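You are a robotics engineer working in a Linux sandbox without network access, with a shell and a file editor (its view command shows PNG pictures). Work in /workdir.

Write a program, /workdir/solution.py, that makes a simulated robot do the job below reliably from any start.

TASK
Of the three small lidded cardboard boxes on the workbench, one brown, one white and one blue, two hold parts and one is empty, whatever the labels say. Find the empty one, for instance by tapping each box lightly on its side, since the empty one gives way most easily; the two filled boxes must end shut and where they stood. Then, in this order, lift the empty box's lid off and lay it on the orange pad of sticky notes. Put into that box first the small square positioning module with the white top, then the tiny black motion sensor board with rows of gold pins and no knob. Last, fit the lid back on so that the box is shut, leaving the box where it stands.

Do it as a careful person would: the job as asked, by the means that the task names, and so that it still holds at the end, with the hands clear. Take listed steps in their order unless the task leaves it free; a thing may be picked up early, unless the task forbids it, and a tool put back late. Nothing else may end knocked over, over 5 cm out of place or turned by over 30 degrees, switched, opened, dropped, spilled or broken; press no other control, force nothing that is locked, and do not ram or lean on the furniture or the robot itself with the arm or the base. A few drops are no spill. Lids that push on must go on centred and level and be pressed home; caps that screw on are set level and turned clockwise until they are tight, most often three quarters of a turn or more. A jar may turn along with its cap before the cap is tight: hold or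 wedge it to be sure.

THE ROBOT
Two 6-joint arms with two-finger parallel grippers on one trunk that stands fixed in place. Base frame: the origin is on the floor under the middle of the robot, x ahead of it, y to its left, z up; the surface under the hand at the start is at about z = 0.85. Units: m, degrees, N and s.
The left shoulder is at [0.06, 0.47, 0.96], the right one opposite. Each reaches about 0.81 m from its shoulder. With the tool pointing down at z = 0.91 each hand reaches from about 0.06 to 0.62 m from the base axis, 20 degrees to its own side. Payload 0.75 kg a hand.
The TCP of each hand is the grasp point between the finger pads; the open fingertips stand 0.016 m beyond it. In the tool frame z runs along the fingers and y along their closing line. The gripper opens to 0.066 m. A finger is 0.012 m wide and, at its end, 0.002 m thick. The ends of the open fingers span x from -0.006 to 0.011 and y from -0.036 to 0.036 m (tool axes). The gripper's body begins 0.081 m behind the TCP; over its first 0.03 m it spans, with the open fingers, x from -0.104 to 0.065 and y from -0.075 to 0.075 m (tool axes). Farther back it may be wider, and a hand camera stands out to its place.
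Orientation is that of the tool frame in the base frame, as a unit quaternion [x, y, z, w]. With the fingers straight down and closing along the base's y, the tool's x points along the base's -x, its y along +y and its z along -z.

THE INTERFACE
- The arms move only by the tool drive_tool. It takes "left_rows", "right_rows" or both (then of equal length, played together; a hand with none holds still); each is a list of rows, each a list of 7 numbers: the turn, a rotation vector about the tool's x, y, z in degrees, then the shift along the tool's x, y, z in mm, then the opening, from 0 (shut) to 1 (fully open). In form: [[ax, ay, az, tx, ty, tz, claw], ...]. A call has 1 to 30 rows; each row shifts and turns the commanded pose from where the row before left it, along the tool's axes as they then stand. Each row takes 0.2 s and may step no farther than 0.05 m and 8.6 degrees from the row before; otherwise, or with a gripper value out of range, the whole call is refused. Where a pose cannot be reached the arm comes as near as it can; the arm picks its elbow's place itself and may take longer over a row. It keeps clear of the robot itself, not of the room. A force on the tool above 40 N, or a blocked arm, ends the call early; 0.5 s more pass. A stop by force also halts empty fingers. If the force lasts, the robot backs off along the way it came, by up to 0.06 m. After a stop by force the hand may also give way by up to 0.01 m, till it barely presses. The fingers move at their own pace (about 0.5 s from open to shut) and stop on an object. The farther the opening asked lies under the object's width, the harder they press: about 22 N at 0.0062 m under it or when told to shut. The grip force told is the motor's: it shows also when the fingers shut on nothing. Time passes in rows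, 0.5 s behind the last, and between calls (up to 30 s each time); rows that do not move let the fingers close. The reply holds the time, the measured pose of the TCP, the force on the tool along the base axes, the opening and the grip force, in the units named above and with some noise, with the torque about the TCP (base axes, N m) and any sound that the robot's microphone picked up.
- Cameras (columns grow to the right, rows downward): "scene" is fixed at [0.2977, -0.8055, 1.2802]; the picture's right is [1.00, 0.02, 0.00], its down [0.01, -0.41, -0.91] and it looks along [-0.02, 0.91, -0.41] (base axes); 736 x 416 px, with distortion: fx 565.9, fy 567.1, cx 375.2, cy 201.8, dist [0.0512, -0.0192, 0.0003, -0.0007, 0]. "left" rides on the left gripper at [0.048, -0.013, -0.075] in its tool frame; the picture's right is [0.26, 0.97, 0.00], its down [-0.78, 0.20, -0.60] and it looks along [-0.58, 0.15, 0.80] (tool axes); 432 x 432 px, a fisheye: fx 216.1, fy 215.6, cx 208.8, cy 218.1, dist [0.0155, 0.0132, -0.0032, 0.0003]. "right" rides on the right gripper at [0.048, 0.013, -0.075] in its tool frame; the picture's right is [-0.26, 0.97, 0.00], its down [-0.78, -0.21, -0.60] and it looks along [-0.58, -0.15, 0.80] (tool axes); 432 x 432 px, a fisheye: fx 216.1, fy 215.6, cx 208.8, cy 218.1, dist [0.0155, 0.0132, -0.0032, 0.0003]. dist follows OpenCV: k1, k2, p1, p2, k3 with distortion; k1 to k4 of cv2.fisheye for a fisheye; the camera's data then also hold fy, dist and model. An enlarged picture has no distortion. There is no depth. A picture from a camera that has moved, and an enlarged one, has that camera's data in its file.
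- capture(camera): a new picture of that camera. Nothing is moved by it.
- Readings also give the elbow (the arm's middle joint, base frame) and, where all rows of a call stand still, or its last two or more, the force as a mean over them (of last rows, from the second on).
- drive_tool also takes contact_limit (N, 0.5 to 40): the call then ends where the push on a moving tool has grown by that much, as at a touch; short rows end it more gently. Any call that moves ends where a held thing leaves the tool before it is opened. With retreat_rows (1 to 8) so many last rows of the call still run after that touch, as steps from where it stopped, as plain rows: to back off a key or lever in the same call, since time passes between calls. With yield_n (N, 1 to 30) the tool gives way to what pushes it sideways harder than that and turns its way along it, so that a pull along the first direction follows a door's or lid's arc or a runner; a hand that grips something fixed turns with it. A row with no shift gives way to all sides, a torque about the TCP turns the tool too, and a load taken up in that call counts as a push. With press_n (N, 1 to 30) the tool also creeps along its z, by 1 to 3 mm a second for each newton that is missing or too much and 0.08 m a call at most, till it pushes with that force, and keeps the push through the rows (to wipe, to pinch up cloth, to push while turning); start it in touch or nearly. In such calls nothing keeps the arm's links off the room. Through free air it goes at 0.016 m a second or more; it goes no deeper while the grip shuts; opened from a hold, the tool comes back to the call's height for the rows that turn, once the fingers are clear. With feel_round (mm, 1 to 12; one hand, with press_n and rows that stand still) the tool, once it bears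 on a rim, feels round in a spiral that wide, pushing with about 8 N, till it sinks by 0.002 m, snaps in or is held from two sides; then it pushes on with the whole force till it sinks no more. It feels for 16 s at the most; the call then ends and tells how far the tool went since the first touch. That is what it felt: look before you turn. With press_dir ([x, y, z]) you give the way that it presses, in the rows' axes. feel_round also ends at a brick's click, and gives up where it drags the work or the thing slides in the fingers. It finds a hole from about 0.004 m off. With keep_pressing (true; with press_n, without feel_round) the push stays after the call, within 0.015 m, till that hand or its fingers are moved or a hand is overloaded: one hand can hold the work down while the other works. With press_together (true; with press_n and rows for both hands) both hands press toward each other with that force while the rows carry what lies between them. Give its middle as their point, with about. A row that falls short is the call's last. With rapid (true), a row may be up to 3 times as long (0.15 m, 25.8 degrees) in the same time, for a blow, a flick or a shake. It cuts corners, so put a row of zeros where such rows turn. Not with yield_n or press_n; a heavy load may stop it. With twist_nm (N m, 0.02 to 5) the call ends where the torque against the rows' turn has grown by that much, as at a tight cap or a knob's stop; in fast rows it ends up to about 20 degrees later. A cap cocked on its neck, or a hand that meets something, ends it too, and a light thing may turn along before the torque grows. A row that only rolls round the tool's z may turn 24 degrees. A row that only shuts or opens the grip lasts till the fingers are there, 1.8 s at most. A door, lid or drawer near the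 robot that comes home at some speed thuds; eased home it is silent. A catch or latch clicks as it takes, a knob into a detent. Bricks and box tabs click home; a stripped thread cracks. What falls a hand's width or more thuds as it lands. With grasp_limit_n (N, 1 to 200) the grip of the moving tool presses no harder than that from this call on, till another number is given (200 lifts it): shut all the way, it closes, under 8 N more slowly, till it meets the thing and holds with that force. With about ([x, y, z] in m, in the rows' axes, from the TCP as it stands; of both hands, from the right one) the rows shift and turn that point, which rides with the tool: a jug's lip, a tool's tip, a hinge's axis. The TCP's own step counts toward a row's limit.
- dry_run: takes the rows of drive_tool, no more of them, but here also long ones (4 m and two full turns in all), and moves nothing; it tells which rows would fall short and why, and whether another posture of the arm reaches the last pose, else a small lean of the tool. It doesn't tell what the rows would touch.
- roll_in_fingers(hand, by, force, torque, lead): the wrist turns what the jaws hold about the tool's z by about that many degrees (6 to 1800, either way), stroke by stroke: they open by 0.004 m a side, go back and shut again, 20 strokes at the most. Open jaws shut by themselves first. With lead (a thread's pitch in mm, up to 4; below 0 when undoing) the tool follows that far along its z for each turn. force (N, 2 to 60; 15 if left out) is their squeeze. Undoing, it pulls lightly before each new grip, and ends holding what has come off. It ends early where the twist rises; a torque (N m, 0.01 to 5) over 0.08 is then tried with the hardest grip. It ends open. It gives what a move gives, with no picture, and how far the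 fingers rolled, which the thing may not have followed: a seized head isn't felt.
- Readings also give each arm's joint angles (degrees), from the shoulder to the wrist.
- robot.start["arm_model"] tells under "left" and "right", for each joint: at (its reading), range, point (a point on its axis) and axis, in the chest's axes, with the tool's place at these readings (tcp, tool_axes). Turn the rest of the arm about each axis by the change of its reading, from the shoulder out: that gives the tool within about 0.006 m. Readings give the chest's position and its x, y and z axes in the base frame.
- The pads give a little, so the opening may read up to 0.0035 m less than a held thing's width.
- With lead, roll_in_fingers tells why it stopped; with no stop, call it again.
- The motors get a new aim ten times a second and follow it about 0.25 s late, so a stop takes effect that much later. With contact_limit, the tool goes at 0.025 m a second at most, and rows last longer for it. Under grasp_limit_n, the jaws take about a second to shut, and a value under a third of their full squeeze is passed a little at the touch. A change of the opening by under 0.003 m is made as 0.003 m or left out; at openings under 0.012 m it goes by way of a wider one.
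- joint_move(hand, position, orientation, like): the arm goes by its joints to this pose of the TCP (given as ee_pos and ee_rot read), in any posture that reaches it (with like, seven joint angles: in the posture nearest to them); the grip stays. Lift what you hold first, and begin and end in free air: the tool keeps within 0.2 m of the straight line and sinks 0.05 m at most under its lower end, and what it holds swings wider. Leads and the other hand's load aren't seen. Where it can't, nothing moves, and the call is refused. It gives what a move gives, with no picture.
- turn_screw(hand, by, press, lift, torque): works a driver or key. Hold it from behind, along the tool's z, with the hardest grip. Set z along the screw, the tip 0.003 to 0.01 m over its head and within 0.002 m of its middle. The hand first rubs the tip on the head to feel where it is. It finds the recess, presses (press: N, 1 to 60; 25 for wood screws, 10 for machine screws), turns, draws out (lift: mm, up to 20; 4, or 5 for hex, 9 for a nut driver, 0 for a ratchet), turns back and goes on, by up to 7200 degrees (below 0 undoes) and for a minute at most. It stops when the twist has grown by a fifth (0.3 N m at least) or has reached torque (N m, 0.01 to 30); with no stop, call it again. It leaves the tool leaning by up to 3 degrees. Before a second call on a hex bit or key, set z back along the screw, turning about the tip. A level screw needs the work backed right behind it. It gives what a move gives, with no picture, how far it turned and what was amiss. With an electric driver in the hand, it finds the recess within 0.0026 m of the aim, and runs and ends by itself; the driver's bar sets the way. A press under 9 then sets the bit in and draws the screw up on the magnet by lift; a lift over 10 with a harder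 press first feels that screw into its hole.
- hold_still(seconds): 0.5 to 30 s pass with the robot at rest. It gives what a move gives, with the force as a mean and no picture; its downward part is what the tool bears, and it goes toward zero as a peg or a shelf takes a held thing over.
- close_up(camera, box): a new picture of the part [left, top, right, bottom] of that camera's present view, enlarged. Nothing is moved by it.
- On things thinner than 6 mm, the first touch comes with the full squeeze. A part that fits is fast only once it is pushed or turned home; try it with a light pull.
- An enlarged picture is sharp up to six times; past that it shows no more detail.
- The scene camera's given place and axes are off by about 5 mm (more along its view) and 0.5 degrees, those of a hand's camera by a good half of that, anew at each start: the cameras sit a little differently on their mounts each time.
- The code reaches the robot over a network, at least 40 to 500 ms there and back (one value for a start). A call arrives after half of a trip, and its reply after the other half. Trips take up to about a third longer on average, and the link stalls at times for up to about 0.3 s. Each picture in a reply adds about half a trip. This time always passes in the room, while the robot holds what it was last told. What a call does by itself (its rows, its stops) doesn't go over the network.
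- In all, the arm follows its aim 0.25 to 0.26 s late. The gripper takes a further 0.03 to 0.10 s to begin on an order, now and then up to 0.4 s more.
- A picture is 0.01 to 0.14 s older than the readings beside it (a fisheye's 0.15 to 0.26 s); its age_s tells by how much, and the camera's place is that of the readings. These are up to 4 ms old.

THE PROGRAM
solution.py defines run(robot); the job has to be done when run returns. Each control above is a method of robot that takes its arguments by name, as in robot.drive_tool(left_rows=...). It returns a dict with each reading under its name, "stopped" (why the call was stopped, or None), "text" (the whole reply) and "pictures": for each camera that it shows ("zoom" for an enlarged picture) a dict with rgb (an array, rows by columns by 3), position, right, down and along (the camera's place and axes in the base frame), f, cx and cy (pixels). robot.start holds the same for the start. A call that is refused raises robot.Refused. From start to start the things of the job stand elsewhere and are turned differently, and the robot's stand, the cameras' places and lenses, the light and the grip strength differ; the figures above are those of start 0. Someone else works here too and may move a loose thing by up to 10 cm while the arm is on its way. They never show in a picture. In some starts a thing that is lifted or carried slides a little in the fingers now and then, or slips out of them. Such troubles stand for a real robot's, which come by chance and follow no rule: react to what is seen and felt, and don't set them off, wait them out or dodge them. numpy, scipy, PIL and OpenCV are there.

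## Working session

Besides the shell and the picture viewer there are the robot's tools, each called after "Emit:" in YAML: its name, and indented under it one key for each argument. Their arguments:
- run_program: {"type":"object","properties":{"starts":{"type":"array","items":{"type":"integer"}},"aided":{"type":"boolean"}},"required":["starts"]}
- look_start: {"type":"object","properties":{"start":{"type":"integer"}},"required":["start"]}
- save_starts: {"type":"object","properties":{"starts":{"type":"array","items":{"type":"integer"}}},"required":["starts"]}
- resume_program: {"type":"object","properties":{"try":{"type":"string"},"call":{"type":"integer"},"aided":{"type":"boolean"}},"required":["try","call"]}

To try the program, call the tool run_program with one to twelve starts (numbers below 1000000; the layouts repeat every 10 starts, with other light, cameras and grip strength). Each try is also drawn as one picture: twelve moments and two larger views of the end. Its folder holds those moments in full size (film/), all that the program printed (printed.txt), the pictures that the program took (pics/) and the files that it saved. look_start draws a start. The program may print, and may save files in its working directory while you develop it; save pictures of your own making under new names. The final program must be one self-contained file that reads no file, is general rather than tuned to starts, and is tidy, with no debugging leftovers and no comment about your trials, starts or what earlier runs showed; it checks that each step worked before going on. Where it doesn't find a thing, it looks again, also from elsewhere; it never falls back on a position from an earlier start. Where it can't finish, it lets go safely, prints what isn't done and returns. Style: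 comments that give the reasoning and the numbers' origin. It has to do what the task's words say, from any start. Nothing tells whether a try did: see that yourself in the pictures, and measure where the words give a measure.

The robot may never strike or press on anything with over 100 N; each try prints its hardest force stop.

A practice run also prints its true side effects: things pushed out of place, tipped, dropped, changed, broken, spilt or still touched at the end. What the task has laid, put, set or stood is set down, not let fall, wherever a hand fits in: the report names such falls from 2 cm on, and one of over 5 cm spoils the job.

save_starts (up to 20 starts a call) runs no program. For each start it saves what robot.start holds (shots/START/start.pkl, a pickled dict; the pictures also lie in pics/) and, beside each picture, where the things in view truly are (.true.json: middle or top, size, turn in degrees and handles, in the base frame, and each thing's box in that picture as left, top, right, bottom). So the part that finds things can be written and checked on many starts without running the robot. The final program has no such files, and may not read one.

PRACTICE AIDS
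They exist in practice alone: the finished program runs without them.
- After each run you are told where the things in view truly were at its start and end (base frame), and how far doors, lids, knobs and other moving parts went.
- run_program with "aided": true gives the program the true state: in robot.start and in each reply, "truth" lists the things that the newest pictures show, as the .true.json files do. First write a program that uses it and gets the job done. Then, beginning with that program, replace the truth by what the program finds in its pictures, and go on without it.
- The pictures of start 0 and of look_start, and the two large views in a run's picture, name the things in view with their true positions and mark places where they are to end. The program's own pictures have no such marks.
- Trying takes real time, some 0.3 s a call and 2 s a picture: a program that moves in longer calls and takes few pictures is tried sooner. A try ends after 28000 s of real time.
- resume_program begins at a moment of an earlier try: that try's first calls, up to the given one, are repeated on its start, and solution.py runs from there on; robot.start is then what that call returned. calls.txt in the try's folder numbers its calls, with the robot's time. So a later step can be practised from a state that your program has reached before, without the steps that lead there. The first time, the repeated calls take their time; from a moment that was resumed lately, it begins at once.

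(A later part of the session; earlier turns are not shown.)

```bash
cd /workdir/dev && sed -n 1,10p p4_find.py; cat p5_job.py | sed -n 1,240p
```

```text
# ---------------------------------------------------------------- the things

def colours(view, pose, outer, inner=(0, 0)):
    """The colours seen on a face, within one centred rectangle and outside another (in mm)."""
    plan = Plan(view, pose, np.array(outer) * MM / 2, 0.5 * MM)
    return plan.rgb[plan.shown & (abs(plan.local) >= np.array(inner) * MM / 2).any(-1)] + 1


def detail(plan):

# ---------------------------------------------------------------- the job

TRIES = 8       # for each step
ROOM = 3 * MM   # the least that the fingers keep from other things
FAR = 100       # the cost, in degrees of lean, of a place out of reach, which takes a stop on the way


class Job:
    def __init__(self, robot):
        self.arms = [Arm(robot, side) for side in ("left", "right")]
        self.boxes = [Box(colour) for colour in ("white", "blue", "brown")]
        self.pad = Pad("pad of sticky notes", BENCH + PAD[2])
        self.parts = [Module("positioning module"), Sensor("motion sensor board")]
        self.loose = [box.lid for box in self.boxes] + [self.pad] + self.parts
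        self.arm = self.arms[1]                 # the one at work; it is parked before the other moves
        self.held, self.grip = None, None       # what it holds, and that thing's pose in the hand
        self.origin = None                      # where that thing was taken from

    # -- getting about

    def travel(self, target):
        """Goes over everything on the bench to the target. An empty hand goes higher and faster."""
        here = self.arm.pose
        height = CARRY + (0 if self.held else min(0.03, apart(here.p, target.p) / 3))
        way = [pose.level_with(height) for pose in (here, target) if pose.p[2] < height]
        self.arm.move(*way, target, step=20 * MM if self.held else 35 * MM)

    def park(self):
        self.travel(self.arm.corrected(self.arm.home))
        self.arm.go_home()

    def use(self, arm):
        if arm is not self.arm:
            self.park()
            self.arm = arm
            arm.go_home()

    # -- finding

    def stations(self, near):
        """Places to search from, the nearest first; then a second set that looks another way."""
        for x, ys, sideways in ((0.375, (0.08, 0.25, 0.42), False), (0.4, (0.02, 0.17, 0.34, 0.51), True)):
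            poses = [(arm, hand([x, y * arm.sign, 1.04], arm.sign * np.pi / 2 if sideways else np.pi))
                     for arm in self.arms for y in ys]
            for arm, pose in sorted(poses, key=lambda entry: apart(entry[1].p, near)):
                yield arm, arm.leaning(pose)

    def close_view(self, thing, point, radius):
        return self.arm.close_view(point + corners(np.hypot(*thing.size[:2]) * np.ones(3)) * 0.85, radius)

    def note(self, thing, pose):
        """Takes note of where a thing was seen, if it was. One that lies level keeps the arm's frame true."""
        if pose:
            thing.place(self.arm.set_level(pose, thing.rest) if thing.rest else pose)
        log("  note", thing.name, pose, self.arm.side, "level", turn_vector(self.arm.level)[:2] / DEG, "rise", self.arm.rise / MM)
        return pose is not None

    def scan(self, things):
        """Looks for the things from where the hand is, and yields those that it finds."""
        wide, close = self.arm.wide_view(), {}
        keep("wide", wide)
        for thing in things:
            for point in thing.guesses(wide):
                if tuple(point) not in close:
                    close[tuple(point)] = self.close_view(thing, point, 15 * MM)
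                    keep("scan " + thing.name, close[tuple(point)], point=point)
                view = close[tuple(point)]
                pose = thing.see(view, Pose(point), 15 * MM)
                # The arm's frame may have been corrected since the picture was taken.
                if self.note(thing, pose and self.arm.pose @ self.arm.camera @ view.pose.inverse() @ pose):
                    yield thing
                    break

    def find(self, *things):
        """Searches for those of the things whose place is not known."""
        known = [thing.pose.p for thing in things if thing.lost and thing.pose]
        for arm, pose in self.stations(known[0] if known else np.array([0.35, 0.0])):
            lost = [thing for thing in things if thing.lost]
            if lost and arm.ready:
                self.use(arm)
                self.travel(pose)
                list(self.scan(lost))
        if any(thing.lost for thing in things):
            raise Trouble("not found: " + ", ".join(thing.name for thing in things if thing.lost))

    def sight(self, thing, slack):
        """Measures a thing from where the hand is. Returns the view if it is within the slack of where
        it was expected; if not, what was planned no longer holds."""
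        expected = thing.pose
        view = self.arm.close_view(expected(block(thing.size)), slack)
        keep("look " + thing.name, view, expected=expected)
        if not self.note(thing, thing.see(view, expected, slack)):
            thing.lost = True
            list(self.scan([thing]))
        elif apart(thing.pose.p, expected.p) < slack and abs((expected.inverse() @ thing.pose).yaw) < 20 * DEG:
            view.pose = self.arm.pose @ self.arm.camera
            return view
        return None

    def look(self, thing, slack):
        view = self.sight(thing, slack)
        if not view:
            raise Trouble(f"the {thing.name} is not where it was expected")
        return view

    def look_again(self, thing, pose, slack):
        """Moves on with the hand turned alike, and measures anew the thing that was just measured.
        If that lies level, the two sights give the hand's roll."""
        before = thing.pose, self.arm.pose
        self.arm.move(pose)
        self.look(thing, slack)
        log("  again", thing.name, before[0].inverse() @ thing.pose)
        if thing.rest:
            thing.place(self.arm.set_roll(thing.pose, *before))
            log("roll", self.arm.side, self.arm.roll / DEG)

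    def prepare(self):
        """Calibrates each arm: its camera on its fingers, and its frame on a lid or the pad."""
        for arm in (arm for arm in self.arms if not arm.ready):
            self.use(arm)
            calibrated = arm.calibrate_camera()
            log("calibrated", arm.side, calibrated, (arm.camera.p + PINCH - arm.mount.p) / MM)
            for pose in (pose for owner, pose in self.stations([0.35, 0.0]) if owner is arm and not arm.ready):
                self.travel(pose)
                calibrated = calibrated or arm.calibrate_camera()
                mark = calibrated and next(self.scan([thing for thing in self.loose if thing.rest]), None)
                if mark:
                    self.align(mark)

    def align(self, mark):
        """Looks at a level thing from either side of it, with the hand turned alike."""
        arm = self.arm
        middle = arm.leaning(hand(mark.pose.p + 0.07 * UP, arm.sign * np.pi / 2) @ Pose([-0.025, 0, 0]), 30 * MM)
        self.travel(middle @ Pose([0, -0.03, 0]))
        self.look(mark, 30 * MM)
        self.look_again(mark, middle @ Pose([0, 0.03, 0]), 20 * MM)
        arm.ready = True

    # -- planning

    def clearance(self, thing, points):
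        """How far the points stay from the other things; below 0 within them. Height counts fivefold,
        since the fingertips pass only 1.5 mm over what a lid lies on."""
        others = [other for other in self.loose + self.boxes if other is not thing and other.pose and not other.lost]
        return min(np.c_[abs(local[:, :2]) - other.size[:2] / 2, 5 * local[:, 2]].max(1).min()
                   for other in others for local in [other.pose.inverse()(points)])

    def is_free(self, thing, place):
        """Whether there is room for the thing and the fingers at a place. The bench is known to be there
        between the things that were seen on it, and is taken to go on for 10 cm to either side."""
        seen = np.array([other.pose.p[:2] for other in self.loose + self.boxes if other.pose])
        return (all(seen.min(0) - [0, 0.1] <= place.p[:2]) and all(place.p[:2] <= seen.max(0) + [0.01, 0.1])
                and self.clearance(thing, footprint(place, thing.size)) > 8 * MM
                and self.clearance(thing, footprint(place, np.array([0.03, thing.width + 0.04, 0]))) > 8 * MM)

    def vantage(self, thing, target, arm, pose, spare=0.0):
        """Where the hand looks at a target from before it takes a pose there, or None if that or the pose
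        is out of reach. What it holds may slip out, so it keeps behind the foremost thing on the bench."""
        front = min(other.pose.p[0] for other in self.loose + self.boxes if other.pose) - 10 * MM
        return next((place for place in thing.lookouts(arm, pose, target)
                     if place.p[0] > front and arm.reaches(pose, spare=spare) and arm.reaches(place, spare=spare - 10 * MM)), None)

    def spot(self, thing, target, arm, grip, start, spare=0.0):
        """The best pose for a hand that comes from the start to put a thing on or into a target, after its cost."""
        options = [(cost + 0.05 * np.linalg.norm(start.to(pose)[3:]) / DEG, pose) for cost, pose in thing.spots(arm, grip, target)
                   if self.vantage(thing, target, arm, pose, spare)]
        return min(options, key=lambda option: option[0], default=(FAR, None))

    def plan(self, thing, targets):
        """The arm and the grasp, in the thing's axes, that take it to the targets with the least lean
        and with room for the fingers. A hand leans only about its closing line, so both fingers stay as deep."""
        options = []
        for arm in (arm for arm in self.arms if arm.ready):
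            for heading in np.arange(0, 2 * np.pi, min(np.pi, thing.period)):
                for lean in np.arange(-25, 36, 2.5) * DEG:
                    grasp = hand(thing.pinch + UP * 4 * MM * abs(np.sin(lean)), heading, lean)
                    pose = thing.pose @ grasp
                    if arm.reaches(pose.raised(LOOK), spare=10 * MM) and self.vantage(thing, thing, arm, pose, 10 * MM):
                        room = self.clearance(thing, pose(fingers(thing.width + 2 * thing.gap)))
                        cost = pose.tilt / DEG + 5 * max(0, 8 - room / MM) + FAR * (room < ROOM)
                        cost += sum(self.spot(thing, target, arm, grasp.inverse(), pose, 10 * MM)[0] for target in targets)
                        options.append((cost + 2 * (arm is not self.arm) + 20 * apart(pose.p, arm.shoulder), arm, grasp, room))
        if not options:
            raise Trouble(f"the {thing.name} is out of reach")
        cost, arm, grasp, room = min(options, key=lambda option: option[0])
        log("plan", thing.name, cost, arm.side, thing.pose @ grasp, room / MM)
        # Sloping sideways by over 12 degrees, it has the lower finger meet the bench.
        if (room < ROOM or abs(thing.pose.R[2, 1]) > np.sin(12 * DEG)) and self.push_clear(thing):
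            raise Trouble(f"the fingers had no room at the {thing.name}, so it was pushed clear")
        if room < -ROOM:
            raise Trouble(f"there is no way to get at the {thing.name}")
        return arm, grasp

    def pushes(self, thing):
        """The ways to push a thing to a free place: their cost, the arm, and its first and last pose."""
        body = thing.pose(block(thing.size))
        here = flat(thing.pose.p, thing.pose.yaw, max(BENCH, body[:, 2].min() - 2 * MM) + 3 * MM)
        tight = min(self.clearance(thing, footprint(here, thing.size)), 2 * MM) - 4 * MM
        for heading in here.yaw + np.arange(24) * 15 * DEG:
            way, across = turn(UP * heading).T[:2]
            for length in np.arange(10, 131, 10) * MM:
                place = Pose(here.p + way * length, here.R)
                free = self.is_free(thing, place)
                if free or self.clearance(thing, footprint(place, thing.size)) < tight:
                    break
            behind = ((body - here.p) @ way).min() - 3 * MM
            for arm, aside, spin in product(self.arms, np.array([0, -0.3, 0.3]) * thing.width, (-np.pi / 2, np.pi / 2)):
                if free and arm.ready:
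                    poses = [arm.leaning(hand(here.p + way * (behind + along) + across * aside, heading + spin), 10 * MM)
                             for along in np.linspace(-8 * MM, length, 6)]
                    room = min(self.clearance(thing, pose(fingers(0))) for pose in poses)
                    if arm.reaches(*poses) and room > -3 * MM:      # the fingers' slanting sides may graze a rim
                        cost = length / MM + 3 * abs(aside) / MM + poses[0].tilt / DEG + 10 * max(0, 5 - room / MM)
                        yield cost + 15 * abs(np.sin(2 * (heading - here.yaw))), arm, poses[0], poses[-1]

    # -- handling

    def take(self, thing, *targets):
        """Picks a thing up so that it can be brought to any of the targets."""
        self.find(thing, *targets)
        arm, grasp = self.plan(thing, targets)
        self.use(arm)
        self.travel(self.vantage(thing, thing, arm, thing.pose @ grasp))
        arm.grip(thing.width + 2 * thing.gap)
        self.look(thing, 20 * MM)
        self.look_again(thing, (thing.pose @ grasp).raised(LOOK), 8 * MM)
        arm.settle((thing.pose @ grasp).raised(HOVER), 2 * MM)
        thing.rest = None
        arm.settle(thing.pose @ grasp)
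        arm.grip(0, thing.squeeze)
        log("gripped", thing.name, arm.width / MM, arm.pose.inverse() @ thing.pose)
        if abs(arm.width - thing.width) > thing.play:
            arm.grip(thing.width + 2 * thing.gap)
            raise Trouble(f"the fingers did not get hold of the {thing.name}")
        self.held, self.grip, self.origin = thing, arm.pose.inverse() @ thing.pose, thing.pose
        self.grip.p[1] = 0      # the fingers centre it
        arm.move(arm.pose.raised(10 * MM), step=4 * MM, touching=True)
        arm.move(arm.pose.level_with(max(CARRY, arm.pose.p[2])))
        self.regard()
```

```bash
cd /workdir/dev && cat p5_job.py | sed -n 241,470p; cat build.sh ed.py L.sh e_drop.py
```

```text
    def push_clear(self, thing):
        """Pushes a thing away from what it lies against or leans on, with the tips of the shut fingers.
        Returns whether there was a way to."""
        _, arm, first, last = min(self.pushes(thing), key=lambda push: push[0], default=(None,) * 4)
        if arm is None:
            return False
        log("push", thing.name, arm.side, first, last)
        self.use(arm)
        before = thing.pose
        self.travel(first.level_with(CARRY + 15 * MM))
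        self.sight(thing, 20 * MM)
        arm.grip(0, thing.squeeze)
        first, last = (Pose(pose.p + (thing.pose.p - before.p) * [1, 1, 0], pose.R) for pose in (first, last))
        arm.settle(first.raised(20 * MM), 2 * MM)
        arm.settle(first, 1.5 * MM)
        thing.pose, thing.rest, thing.lost = Pose(thing.pose.p + last.p - first.p, thing.pose.R), None, True
        arm.move(last, step=5 * MM, touching=True)
        arm.move(Pose(last.p + 5 * MM * unit(first.p - last.p), last.R), touching=True)
        return True

    def regard(self):
        """Measures how the held thing sits in the fingers, where it may slide."""
        thing, arm = self.held, self.arm
        expected, arm.load = arm.pose @ self.grip, None
        view = arm.close_view(expected(block(thing.size)), 8 * MM)
        keep("held " + thing.name, view, expected=expected)
        pose = thing.see(view, expected, 8 * MM, leniency=0.15)      # nothing else can be there
        log("regard", thing.name, pose and expected.inverse() @ pose.spun_toward(expected, thing.period))
        if pose:
            pose = Pose(pose.p, expected.R) if thing in self.parts else pose.spun_toward(expected)
            self.grip = arm.pose.inverse() @ pose
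        elif thing not in self.parts:       # the fingers hide much of a part, but little of a lid
            raise Trouble(f"the {thing.name} does not sit right in the fingers")
        arm.load = self.grip(block(thing.size))

    def aim(self, target):
        """The hand's pose that puts the held thing on or into the target."""
        pose = self.spot(self.held, target, self.arm, self.grip, self.arm.pose)[1]
        if pose is None:
            self.put_aside(target.pose.p)
            raise Trouble(f"the {target.name} is too far to get to in one go")
        return pose

    def bring(self, target):
        """Carries the held thing up to the target, and measures both there. Returns the view of the target."""
        for _ in range(3):
            self.travel(self.vantage(self.held, target, self.arm, self.aim(target)))
            self.regard()
            view = self.sight(target, 20 * MM)
            if view:
                return view
            if target.lost:
                break
        raise Trouble(f"the {target.name} is not where it was expected")

    def release(self, gap):
        """Opens the fingers by the gap and draws them up."""
        thing, arm = self.held, self.arm
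        thing.pose, self.held, arm.load = arm.pose @ self.grip, None, None
        arm.grip(arm.width + gap)
        arm.move(arm.pose.raised(LOOK), step=8 * MM, touching=True)
        arm.grip(FULL_OPENING)

    def set_down(self, pose):
        self.travel(pose.raised(8 * MM))
        self.arm.settle(pose.raised(8 * MM), 2 * MM)
        self.arm.move(pose.raised(-MM), step=3 * MM, touching=True)
        self.release(10 * MM)

    def put_aside(self, near):
        """Sets the held thing down on the free piece of bench that is nearest to a point."""
        thing, arm = self.held, self.arm
        shifts = [(x, y, 0) for x in np.arange(-0.2, 0.2, 0.01) for y in np.arange(-0.4, 0.4, 0.01)]
        for shift in sorted(shifts, key=np.linalg.norm):
            place = flat(near + shift, (arm.pose @ self.grip).yaw, BENCH + thing.size[2])
            if self.is_free(thing, place) and arm.reaches((place @ self.grip.inverse()).raised(LOOK), spare=10 * MM):
                return self.set_down(place @ self.grip.inverse())
        raise Trouble(f"there is no room to set the {thing.name} down")

    def recover(self):
        """After a trouble: puts back what is still held, gives up for lost what has slipped out, and parks."""
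        thing, arm = self.held, self.arm
        if thing:
            arm.grip(0, thing.squeeze)
            if arm.width > 4 * MM:
                self.set_down(self.origin @ self.grip.inverse())
            else:
                thing.pose, thing.lost, self.held, arm.load = arm.pose @ self.grip, True, None, None
        if arm.pose.p[2] < CARRY:
            arm.move(arm.pose.level_with(CARRY), step=8 * MM, touching=True)
        arm.grip(FULL_OPENING)
        self.park()

    def check_lid(self, lid, target):
        """Looks whether the lid that was just let go lies level on the target. One that rides on a
        box's rim by one end is 5 degrees off, and one that rides on all of it 6 mm too high."""
        self.look(lid, 12 * MM)
        seat = target.pose.raised(target.lid_rise)
        log("check", lid.name, seat.spun_toward(lid.pose, target.period).inverse() @ lid.pose)
        if lid.pose.tilt > 2.8 * DEG or abs(lid.pose.p[2] - seat.p[2]) > 3.5 * MM or apart(lid.pose.p, seat.p) > 12 * MM:
            raise Trouble(f"the {lid.name} does not sit right on the {target.name}")
        lid.rest = SHUT_TOP if target is lid.box else target.rest + target.lid_rise
        self.note(lid, lid.pose)

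    def fit_lid(self, box):
        """The lid has half a millimetre of play, less than the arm's aim. So it goes on like a shoe
        box's: tipped, one corner hooked over the box's corner, drawn against it and lowered level."""
        arm = self.arm
        # From 4 cm short of its place, the lid still leaves half of the box in view.
        self.look_again(box, (self.aim(box) @ Pose([-0.04, 0, 0])).level_with(arm.pose.p[2]), 10 * MM)
        self.regard()
        rim = box.pose.spun_toward(self.aim(box) @ self.grip)
        corner = np.r_[np.sign(rim.inverse()(arm.shoulder)[:2]), 0]     # the nearest: tipping then saves reach
        axis = unit(np.cross(UP, corner * BOX[[1, 0, 2]]))              # the diagonal across that corner

        def at(beyond, depth, tilt):
            """The lid's low corner so many mm beyond the box's on both sides and under its rim."""
            pivot = Pose(corner * (BOX / 2 + beyond * MM) - UP * depth * MM, turn(axis * tilt * DEG))
            return rim @ pivot @ Pose(UP * LID[2] - corner * BOX / 2) @ self.grip.inverse()

        # Under 1 mm deep the corner does not hook; from 6 mm the lid rests on the rim and drags the box
        # along. The depth is kept between, where it truly is about a millimetre more than reckoned.
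        arm.move(at(6, -15, 13), step=15 * MM)
        arm.settle(at(6, -5, 13), 2 * MM)
        for beyond in (6, 1, -3):
            arm.settle(at(beyond, 2.4, 13))
        # Drawing too far makes sure of the touch; the light box slides along, and is taken back.
        arm.move(*[at(-3 - 4 * k, 2.4 + 2 * k ** 3, 13 * (1 - k)) for k in np.arange(1, 7) / 6], touching=True)
        arm.move(at(1, 5.5, 0), step=4 * MM, touching=True)
        arm.move(at(1, 9, 0), step=4 * MM, touching=True)       # 2.5 mm past home, to press it on
        self.release(14 * MM)
        self.check_lid(box.lid, box)

    # -- the steps

    def survey(self):
        for arm in self.arms:
            arm.go_home()
        self.prepare()
        self.find(*self.loose)

    def open_if_empty(self, box):
        """Lifts the lid and looks into the box. An empty box's lid goes on the pad, any other back on."""
        self.take(box.lid, *{None: (box, self.pad), True: (self.pad,), False: (box,)}[box.empty])
        if not box.empty:
            # Shadows on bare card make up to 5 % of detail, a few parts 25 % or more.
            box.empty = bool(box.contents(self.bring(box))[0] < 0.14)
            print(f"The {box.name} is {'empty' if box.empty else 'filled'}.")
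        if box.empty:
            self.bring(self.pad)
            self.set_down(self.aim(self.pad))
            self.check_lid(box.lid, self.pad)
        else:
            self.fit_lid(box)

    def has_come_in(self, box):
        """Looks whether there is more in the box than before."""
        self.find(box)
        poses = [(arm, box.lookout(arm, hand(box.pose.p, box.pose.yaw + spin)))
                 for arm in self.arms if arm.ready for spin in (0, np.pi)]
        arm, pose = min(poses, key=lambda entry: entry[1].tilt + 0.3 * abs(entry[0].angles(entry[1])[2]) + 0.2 * (entry[0] is not self.arm))
        self.use(arm)
        self.travel(pose)
        filling, end = box.contents(self.look(box, 20 * MM))
        if filling < box.filling + 0.06:      # each part adds 10 % or more
            return False
        box.filling, box.taken_end = filling, end
        return True

    def put_in(self, part, box):
        if part.lost and self.has_come_in(box):
            return
        self.take(part, box)
        self.bring(box)
        pose = self.aim(box)
        log("in box", box.pose.inverse() @ pose @ self.grip, box.pose.inverse() @ pose)
        self.travel(pose.level_with(CARRY))
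        self.arm.settle(pose.level_with(box.pose.p[2] + 12 * MM), 1.5 * MM)
        self.arm.settle(pose, 2.5 * MM)
        self.release(RELEASE)
        part.lost = True
        if not self.has_come_in(box):
            raise Trouble(f"the {part.name} is not in the {box.name}")

    def shut(self, box):
        self.take(box.lid, box)
        self.bring(box)
        self.fit_lid(box)

    def attempt(self, step, *things):
        """Does a step. Each one begins by finding what it needs, so after a trouble it can begin anew."""
        for count in range(TRIES):
            try:
                log("STEP", step.__name__, *[thing.name for thing in things], self.arm.reply["clock"])
                if count:
                    self.recover()
                return step(*things)
            except Trouble as trouble:
                print(f"Trouble: {trouble}.")
                log("TROUBLE", trouble)
        raise Trouble(f"no success in {TRIES} tries")


def run(robot):
    job = Job(robot)
    to_do = ["find the empty box and lay its lid on the pad", "put the positioning module in",
             "put the motion sensor board in", "fit the lid back on"]
    try:
        job.attempt(job.survey)
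        for box in job.boxes:
            job.attempt(job.open_if_empty, box)
            if box.empty:
                break
        else:
            raise Trouble("none of the boxes looks empty")
        to_do.pop(0)
        for part in job.parts:
            job.attempt(job.put_in, part, box)
            to_do.pop(0)
        job.attempt(job.shut, box)
        print(f"Done: both parts are in the {box.name}, and it is shut.")
    except (Trouble, robot.Refused) as trouble:
        print(f"Giving up ({trouble}). Not done: {'; '.join(to_do)}.")
    try:
        job.recover()
    except (Trouble, robot.Refused) as trouble:
        print(f"The {job.arm.side} hand could not be cleared: {trouble}.")
cd /workdir/dev; cat p[0-9]_*.py > lib.py; cp lib.py ../solution.py
class F:
    def __init__(s,n): s.n='/workdir/dev/'+n; s.t=open(s.n).read()
    def __enter__(s): return s
    def __exit__(s,*e):
        if e[0] is None: open(s.n,'w').write(s.t)
    def rep(s,a,b):
        assert s.t.count(a)==1,(s.t.count(a),a); s.t=s.t.replace(a,b)
    def cut(s,a,b,new):
        assert s.t.count(a)==1,(s.t.count(a),a); i=s.t.index(a); j=s.t.index(b,i+len(a)) if b else len(s.t); s.t=s.t[:i]+new+s.t[j:]
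grep -v -e '^    ' -e '  view' -e guesses -e 'note.*None' -e '^J ' /workdir/runs/$1*/log.txt | grep -v -E "${2:-NOTHING}" | cut -c1-170

RNG = np.random.default_rng(int(os.getcwd().split('start')[-1]) + 1000 * int(os.getcwd().split('/')[-1][:3]))
S = dict(count=None, budget=0)
_take, _send = Job.take, Arm.send
def take(self, thing, *targets):
    _take(self, thing, *targets)
    S['count'] = int(RNG.integers(0, 26)) if S['budget'] else None
def send(self, aims, **options):
    job = S['job']
    if S['count'] is None or not job.held or options:
        return _send(self, aims, **options)
    if len(aims) <= S['count'] or len(aims) > 27:
        S['count'] = max(0, S['count'] - len(aims))
        return _send(self, aims, **options)
    n, S['count'] = S['count'], None
    S['budget'] -= 1
    rows = []
    for k, aim in enumerate((aims + aims[-1:] * 3)[:n + 3]):
        step = self.aim.inverse() @ aim
        rows.append(np.r_[turn_vector(step.R) / DEG, step.p / MM, 0 if k < n else min(1, (self.width + 6 * MM) / FULL_OPENING)].tolist())
        self.aim = aim
    self.take(self.robot.drive_tool(**{self.side + "_rows": rows}))
    if self.reply["stopped"]: self.aim = self.read
    log("DROP", job.held.name, self.pose)
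    keep("dropped", self.close_view(flat(self.pose.p, 0, BENCH)(corners(np.array([.12, .12, 0]))), 0))
    self.move(self.pose.raised(8 * MM))
    raise Trouble("test drop")
Job.take, Arm.send = take, send

def run(robot):
    job = S['job'] = Job(robot)
    job.attempt(job.survey)
    box = job.boxes[0]
    for step, things in ((job.open_if_empty, (box,)), (job.put_in, (job.parts[0], box)), (job.put_in, (job.parts[1], box)), (job.shut, (box,))):
        S['budget'], missing = 2, 0
        for count in range(10):
            try:
                log("STEP", step.__name__, *[thing.name for thing in things], job.arm.reply["clock"])
                if count: job.recover()
                step(*things)
                break
            except Trouble as trouble:
                log("TROUBLE", trouble)
                missing += 'not found' in str(trouble) or 'no way' in str(trouble) or 'reach' in str(trouble)
                if missing: 
                    print("FAILED", step.__name__, things[0].name, trouble); job.recover(); break
        else:
            print("FAILED after 10", step.__name__, things[0].name); job.recover()
    job.recover()
```

```bash
cd /workdir/dev && ls ../runs | tail -8; for s in 3 5 6 8; do echo == $s; cat ../runs/031_start$s/printed.txt | head -10; grep -E "TROUBLE|STEP|DROP|push" ../runs/031_start$s/log.txt | cut -c1-130; done; cat t17.py t18.py v.py
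```

```text
029_start2
030_start2
030_start4
030_start7
031_start3
031_start5
031_start6
031_start8
== 3
The white box is empty.
STEP survey 0.00
STEP open_if_empty white box 193.20
DROP white lid <[ 292.6 -120.8  896.4] yaw 131.0 tilt [-11.1  13. ]>
TROUBLE test drop
STEP open_if_empty white box 240.10
DROP white lid <[ 255.2 -131.9  869.2] yaw 156.8 tilt [-5.9  1.8]>
TROUBLE test drop
STEP open_if_empty white box 294.70
STEP put_in positioning module white box 353.70
DROP positioning module <[399.8  65.2 897.4] yaw -168.7 tilt [ 2.1 -2. ]>
TROUBLE test drop
STEP put_in positioning module white box 399.20
TROUBLE the positioning module is not where it was expected
STEP put_in positioning module white box 430.00
DROP positioning module <[339.2  50.3 901.9] yaw -1.3 tilt [-0.1 -0.2]>
TROUBLE test drop
STEP put_in positioning module white box 482.80
STEP put_in motion sensor board white box 565.80
DROP motion sensor board <[383.8  22.5 892.2] yaw -88.7 tilt [ 9.2 14.9]>
TROUBLE test drop
STEP put_in motion sensor board white box 610.30
STEP shut white box 626.40
DROP white lid <[322.2  -1.2 898.4] yaw 90.7 tilt [-0.7 15.4]>
TROUBLE test drop
STEP shut white box 663.80
DROP white lid <[386.7  11.9 893.8] yaw 89.3 tilt [ 0.3 -4.3]>
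TROUBLE test drop
STEP shut white box 723.90
== 5
The white box is empty.
FAILED after 10 put_in positioning module
STEP survey 0.00
STEP open_if_empty white box 192.70
DROP white lid <[ 309.4 -142.6  896.5] yaw -109.1 tilt [ 0.1 -0.5]>
TROUBLE test drop
STEP open_if_empty white box 227.30
push white lid right <[ 278.9 -109.3  853.2] yaw -138.3 tilt [0. 0.]> <[ 304.2 -137.7  853.2] yaw -138.3 tilt [0. 0.]>
TROUBLE the fingers had no room at the white lid, so it was pushed clear
STEP open_if_empty white box 272.70
push white lid right <[ 289.3 -113.2  853. ] yaw 35.8 tilt [0. 0.]> <[ 311.5 -144.   853. ] yaw 35.8 tilt [0. 0.]>
TROUBLE the fingers had no room at the white lid, so it was pushed clear
STEP open_if_empty white box 316.10
DROP white lid <[ 239.3 -157.3  870.7] yaw -110.9 tilt [0.7 1.4]>
TROUBLE test drop
STEP open_if_empty white box 371.50
STEP put_in positioning module white box 439.00
DROP positioning module <[380.  -68.6 895.8] yaw -179.3 tilt [0.4 0.1]>
TROUBLE test drop
STEP put_in positioning module white box 475.60
TROUBLE the positioning module is not where it was expected
STEP put_in positioning module white box 505.20
TROUBLE the positioning module is not where it was expected
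STEP put_in positioning module white box 544.40
TROUBLE the positioning module is not where it was expected
STEP put_in positioning module white box 605.60
push positioning module right <[418.1 -40.1 859.9] yaw -0.1 tilt [1.3 1.5]> <[ 418.  -108.1  859.9] yaw -0.1 tilt [0. 0.]>
TROUBLE the fingers had no room at the positioning module, so it was pushed clear
STEP put_in positioning module white box 692.50
TROUBLE the positioning module is not where it was expected
STEP put_in positioning module white box 730.10
push positioning module right <[418.5 -40.3 859.9] yaw -0.1 tilt [1.3 1.5]> <[ 418.4 -108.3  859.9] yaw -0.0 tilt [0. 0.]>
TROUBLE the fingers had no room at the positioning module, so it was pushed clear
STEP put_in positioning module white box 818.20
TROUBLE the positioning module is not where it was expected
STEP put_in positioning module white box 855.90
push positioning module right <[418.8 -40.  858.3] yaw -0.1 tilt [1.3 1.5]> <[ 418.7 -108.   858.3] yaw -0.1 tilt [0. 0.]>
TROUBLE the fingers had no room at the positioning module, so it was pushed clear
STEP put_in positioning module white box 934.70
push positioning module right <[416.4 -44.2 853. ] yaw 178.9 tilt [1.3 1.5]> <[ 415.  -112.2  853. ] yaw 178.9 tilt [0. 0.]>
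TROUBLE the fingers had no room at the positioning module, so it was pushed clear
STEP put_in motion sensor board white box 1009.70
DROP motion sensor board <[425.5 -63.8 900.1] yaw -179.4 tilt [0.1 0.3]>
TROUBLE test drop
STEP put_in motion sensor board white box 1040.60
push motion sensor board right <[424.7 -87.7 853. ] yaw -3.6 tilt [0. 0.]> <[428.4 -29.8 853. ] yaw -3.8 tilt [3.8 4.6]>
TROUBLE the fingers had no room at the motion sensor board, so it was pushed clear
STEP put_in motion sensor board white box 1090.70
DROP motion sensor board <[416.5 -60.4 902.9] yaw -179.6 tilt [12.4  0.9]>
TROUBLE test drop
STEP put_in motion sensor board white box 1156.90
push motion sensor board right <[418.4 -35.6 853. ] yaw -175.8 tilt [2.5 3.1]> <[ 423.4 -103.4  853. ] yaw -175.8 tilt [0. 0.]>
TROUBLE the fingers had no room at the motion sensor board, so it was pushed clear
STEP put_in motion sensor board white box 1207.90
STEP shut white box 1289.30
DROP white lid <[312.5 -18.9 895.6] yaw -89.3 tilt [-0.3 -1. ]>
TROUBLE test drop
STEP shut white box 1318.90
push white lid right <[312.  -69.4 853. ] yaw 1.3 tilt [0. 0.]> <[311.1 -31.4 853. ] yaw 1.3 tilt [0. 0.]>
TROUBLE the fingers had no room at the white lid, so it was pushed clear
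STEP shut white box 1364.30
DROP white lid <[ 379.6 -101.2  898.4] yaw 89.2 tilt [-0.4 -2. ]>
TROUBLE test drop
STEP shut white box 1437.20
== 6
The white box is empty.
FAILED put_in motion sensor board not found: motion sensor board
STEP survey 0.00
STEP open_if_empty white box 114.20
DROP white lid <[411.9 117.9 896.6] yaw 92.1 tilt [0.2 0.5]>
TROUBLE test drop
STEP open_if_empty white box 154.50
push white lid left <[435.1 196.4 853. ] yaw 1.5 tilt [0. 0.]> <[437.9  88.5 853. ] yaw 1.5 tilt [0. 0.]>
TROUBLE the fingers had no room at the white lid, so it was pushed clear
STEP open_if_empty white box 204.40
DROP white lid <[414.5  42.4 893.7] yaw 89.4 tilt [-0.7 -3.6]>
TROUBLE test drop
STEP open_if_empty white box 273.90
STEP put_in positioning module white box 341.30
DROP positioning module <[333.4 181.4 898.4] yaw 1.1 tilt [-0.2  0.4]>
TROUBLE test drop
STEP put_in positioning module white box 391.40
DROP positioning module <[332.2 183.6 900.3] yaw 0.9 tilt [ 0.  -0.2]>
TROUBLE test drop
STEP put_in positioning module white box 458.20
STEP put_in motion sensor board white box 539.00
TROUBLE the motion sensor board is not where it was expected
STEP put_in motion sensor board white box 549.30
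DROP motion sensor board <[343.3 157.  899.9] yaw 13.9 tilt [-0.1  0.2]>
TROUBLE test drop
STEP put_in motion sensor board white box 598.50
DROP motion sensor board <[377.  204.6 896.4] yaw 91.1 tilt [-0.1  2.5]>
TROUBLE test drop
STEP put_in motion sensor board white box 666.20
TROUBLE not found: motion sensor board
STEP shut white box 831.30
DROP white lid <[358.  231.8 897.4] yaw -89.1 tilt [-0.2 -0.9]>
TROUBLE test drop
STEP shut white box 876.20
push white lid left <[319.5 183.8 853. ] yaw 1.3 tilt [0. 0.]> <[318.7 221.8 853. ] yaw 1.3 tilt [0. 0.]>
TROUBLE the fingers had no room at the white lid, so it was pushed clear
STEP shut white box 923.80
DROP white lid <[321.5 230.5 895.6] yaw -88.9 tilt [-0.5 -1.3]>
TROUBLE test drop
STEP shut white box 982.00
== 8
The white box is empty.
STEP survey 0.00
STEP open_if_empty white box 118.00
DROP white lid <[410.9 171.8 895.8] yaw 89.6 tilt [0.5 0.6]>
TROUBLE test drop
STEP open_if_empty white box 147.80
DROP white lid <[440.7 149.1 899.1] yaw 89.4 tilt [-0.2 -1.3]>
TROUBLE test drop
STEP open_if_empty white box 192.30
STEP put_in positioning module white box 253.10
DROP positioning module <[430.4 200.1 900.8] yaw -180.0 tilt [-0.1  0.3]>
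TROUBLE test drop
STEP put_in positioning module white box 282.00
DROP positioning module <[343.5 195.4 899.9] yaw 6.6 tilt [-0.3 -0.3]>
TROUBLE test drop
STEP put_in positioning module white box 330.00
STEP put_in motion sensor board white box 347.40
DROP motion sensor board <[383.8 183.1 893.4] yaw -0.9 tilt [-0.4  0.1]>
TROUBLE test drop
STEP put_in motion sensor board white box 378.60
STEP shut white box 396.80
DROP white lid <[427.3 147.3 896.1] yaw 85.2 tilt [0.5 1. ]>
TROUBLE test drop
STEP shut white box 423.20
push white lid left <[353.5 167.1 853. ] yaw 7.0 tilt [0. 0.]> <[363.   89.7 853. ] yaw 7.0 tilt [0. 0.]>
TROUBLE the left hand stays 17 mm off its aim
STEP shut white box 461.50
DROP white lid <[384.5 153.6 895.6] yaw 89.9 tilt [-0.1  1. ]>
TROUBLE test drop
STEP shut white box 507.00
from v import *
m=Module('m'); rows=[]
fs=sorted(glob.glob('/workdir/runs/0[23][0-9]*/views/*positioning*')); fs=[f for f in fs if int(f.split('/')[3][:3])>=23]
for f in fs:
    v,k=load(f); e=k.get('expected') or Pose(k['point']); seen=[]
    for st in m.starts(v,e,.015):
        p,q=m.fit(v,st)
        if q>.6 and not any(abs(p.p-s).max()<.001 for s in seen):
            seen.append(p.p)
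            top,ring,rim=(colours(v,p,*a) for a in (((15,15),(9,9)),((16.6,16.6),(15.6,15.6)),((19,19),(18.2,18.2))))
            if min(map(len,(top,ring,rim)))<20: continue
            rows.append((f.split('/')[3][:3]+f.split('start')[1].replace('/views','')[:12],q,p.p[2]*1000,np.median(rim)/np.percentile(top.mean(1),5),np.median(ring)/np.median(top),np.median(rim)/np.median(ring)))
        if q>.96: break
good=np.array([r[1:] for r in rows if r[1]>.96]); print(len(fs),len(good),np.percentile(good[:,2:],[0,5,50,95,100],axis=0).T.round(2).tolist())
for r in rows:
    if r[1]<=.96 and r[3]<.65: print(r[0],*[f'{x:.2f}' for x in r[1:]])
from v import *
import re
for d in sorted(glob.glob('/workdir/runs/0[23]*')):
    if int(d.split('/')[3][:3]) not in (25,31): continue
    L=open(d+'/log.txt').read().split('\n'); out=[]
    for i,l in enumerate(L):
        if l.startswith('  contents'):
            n=[x for x in L[:i] if x.startswith('  view')][-1].split()[1]
            v,k=load(glob.glob(f'{d}/views/{int(n):03d}_*')[0]); b=Box('white'); b.pose=b.see(v,k['expected'],.02)
            plan = Plan(v, b.pose.raised(CARD - BOX[2]), BOX[:2] / 2 - 2 * CARD, 0.5 * MM)
            eye = b.pose.inverse()(v.pose.p)
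            at_rim = eye[:2] + (plan.local - eye[:2]) * eye[2] / (eye[2] + BOX[2] - CARD)
            seen = plan.shown & (abs(at_rim) < BOX[:2] / 2 - 2.5 * CARD).all(-1)
            g=plan.rgb.mean(2); ref=np.percentile(g[seen],70)
            out.append(f'{detail(plan)[seen].mean()*100:.0f}/{(g[seen]<.3*ref).mean()*100:.0f}/{(g[seen]<.24*ref).mean()*100:.0f}')
    print(d[-10:],*out)
import sys,glob,pickle; sys.path.insert(0,'/workdir/dev')
from lib import *; from mont import mont
def load(path):
    d,k=pickle.load(open(path,'rb')); un=lambda x: Pose(x[1],x[2]) if isinstance(x,tuple) and len(x)==3 and isinstance(x[0],str) else x
    v=View.__new__(View); v.__dict__.update({a:un(b) for a,b in d.items()}); v.rgb=v.rgb.astype(np.float32)
    return v,{a:un(b) for a,b in k.items()}
def im(path):
    v,k=load(path); i=v.rgb[...,::-1].astype(np.uint8).copy()
    cs,_=cv2.findContours(v.hidden,cv2.RETR_LIST,cv2.CHAIN_APPROX_NONE); cv2.drawContours(i,cs,-1,(0,255,0),1)
    cv2.putText(i,path.split('start')[-1].replace('/views','')[:-3],(3,14),0,.5,(0,0,255),1); return i
def files(run,*ns): return [f for n in ns for f in sorted(glob.glob(f'/workdir/runs/{run}*/views/{int(n):03d}_*' if n.isdigit() else f'/workdir/runs/{run}*/views/*{n}*'))]
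if __name__=='__main__':   # v.py cols scale run:n,n,...
    fs=[f for a in sys.argv[3:] for f in files(a.split(':')[0],*a.split(':')[1].split(','))]
    mont([im(f) for f in fs],int(sys.argv[1]),'/workdir/dev/m1.png',float(sys.argv[2]))
```

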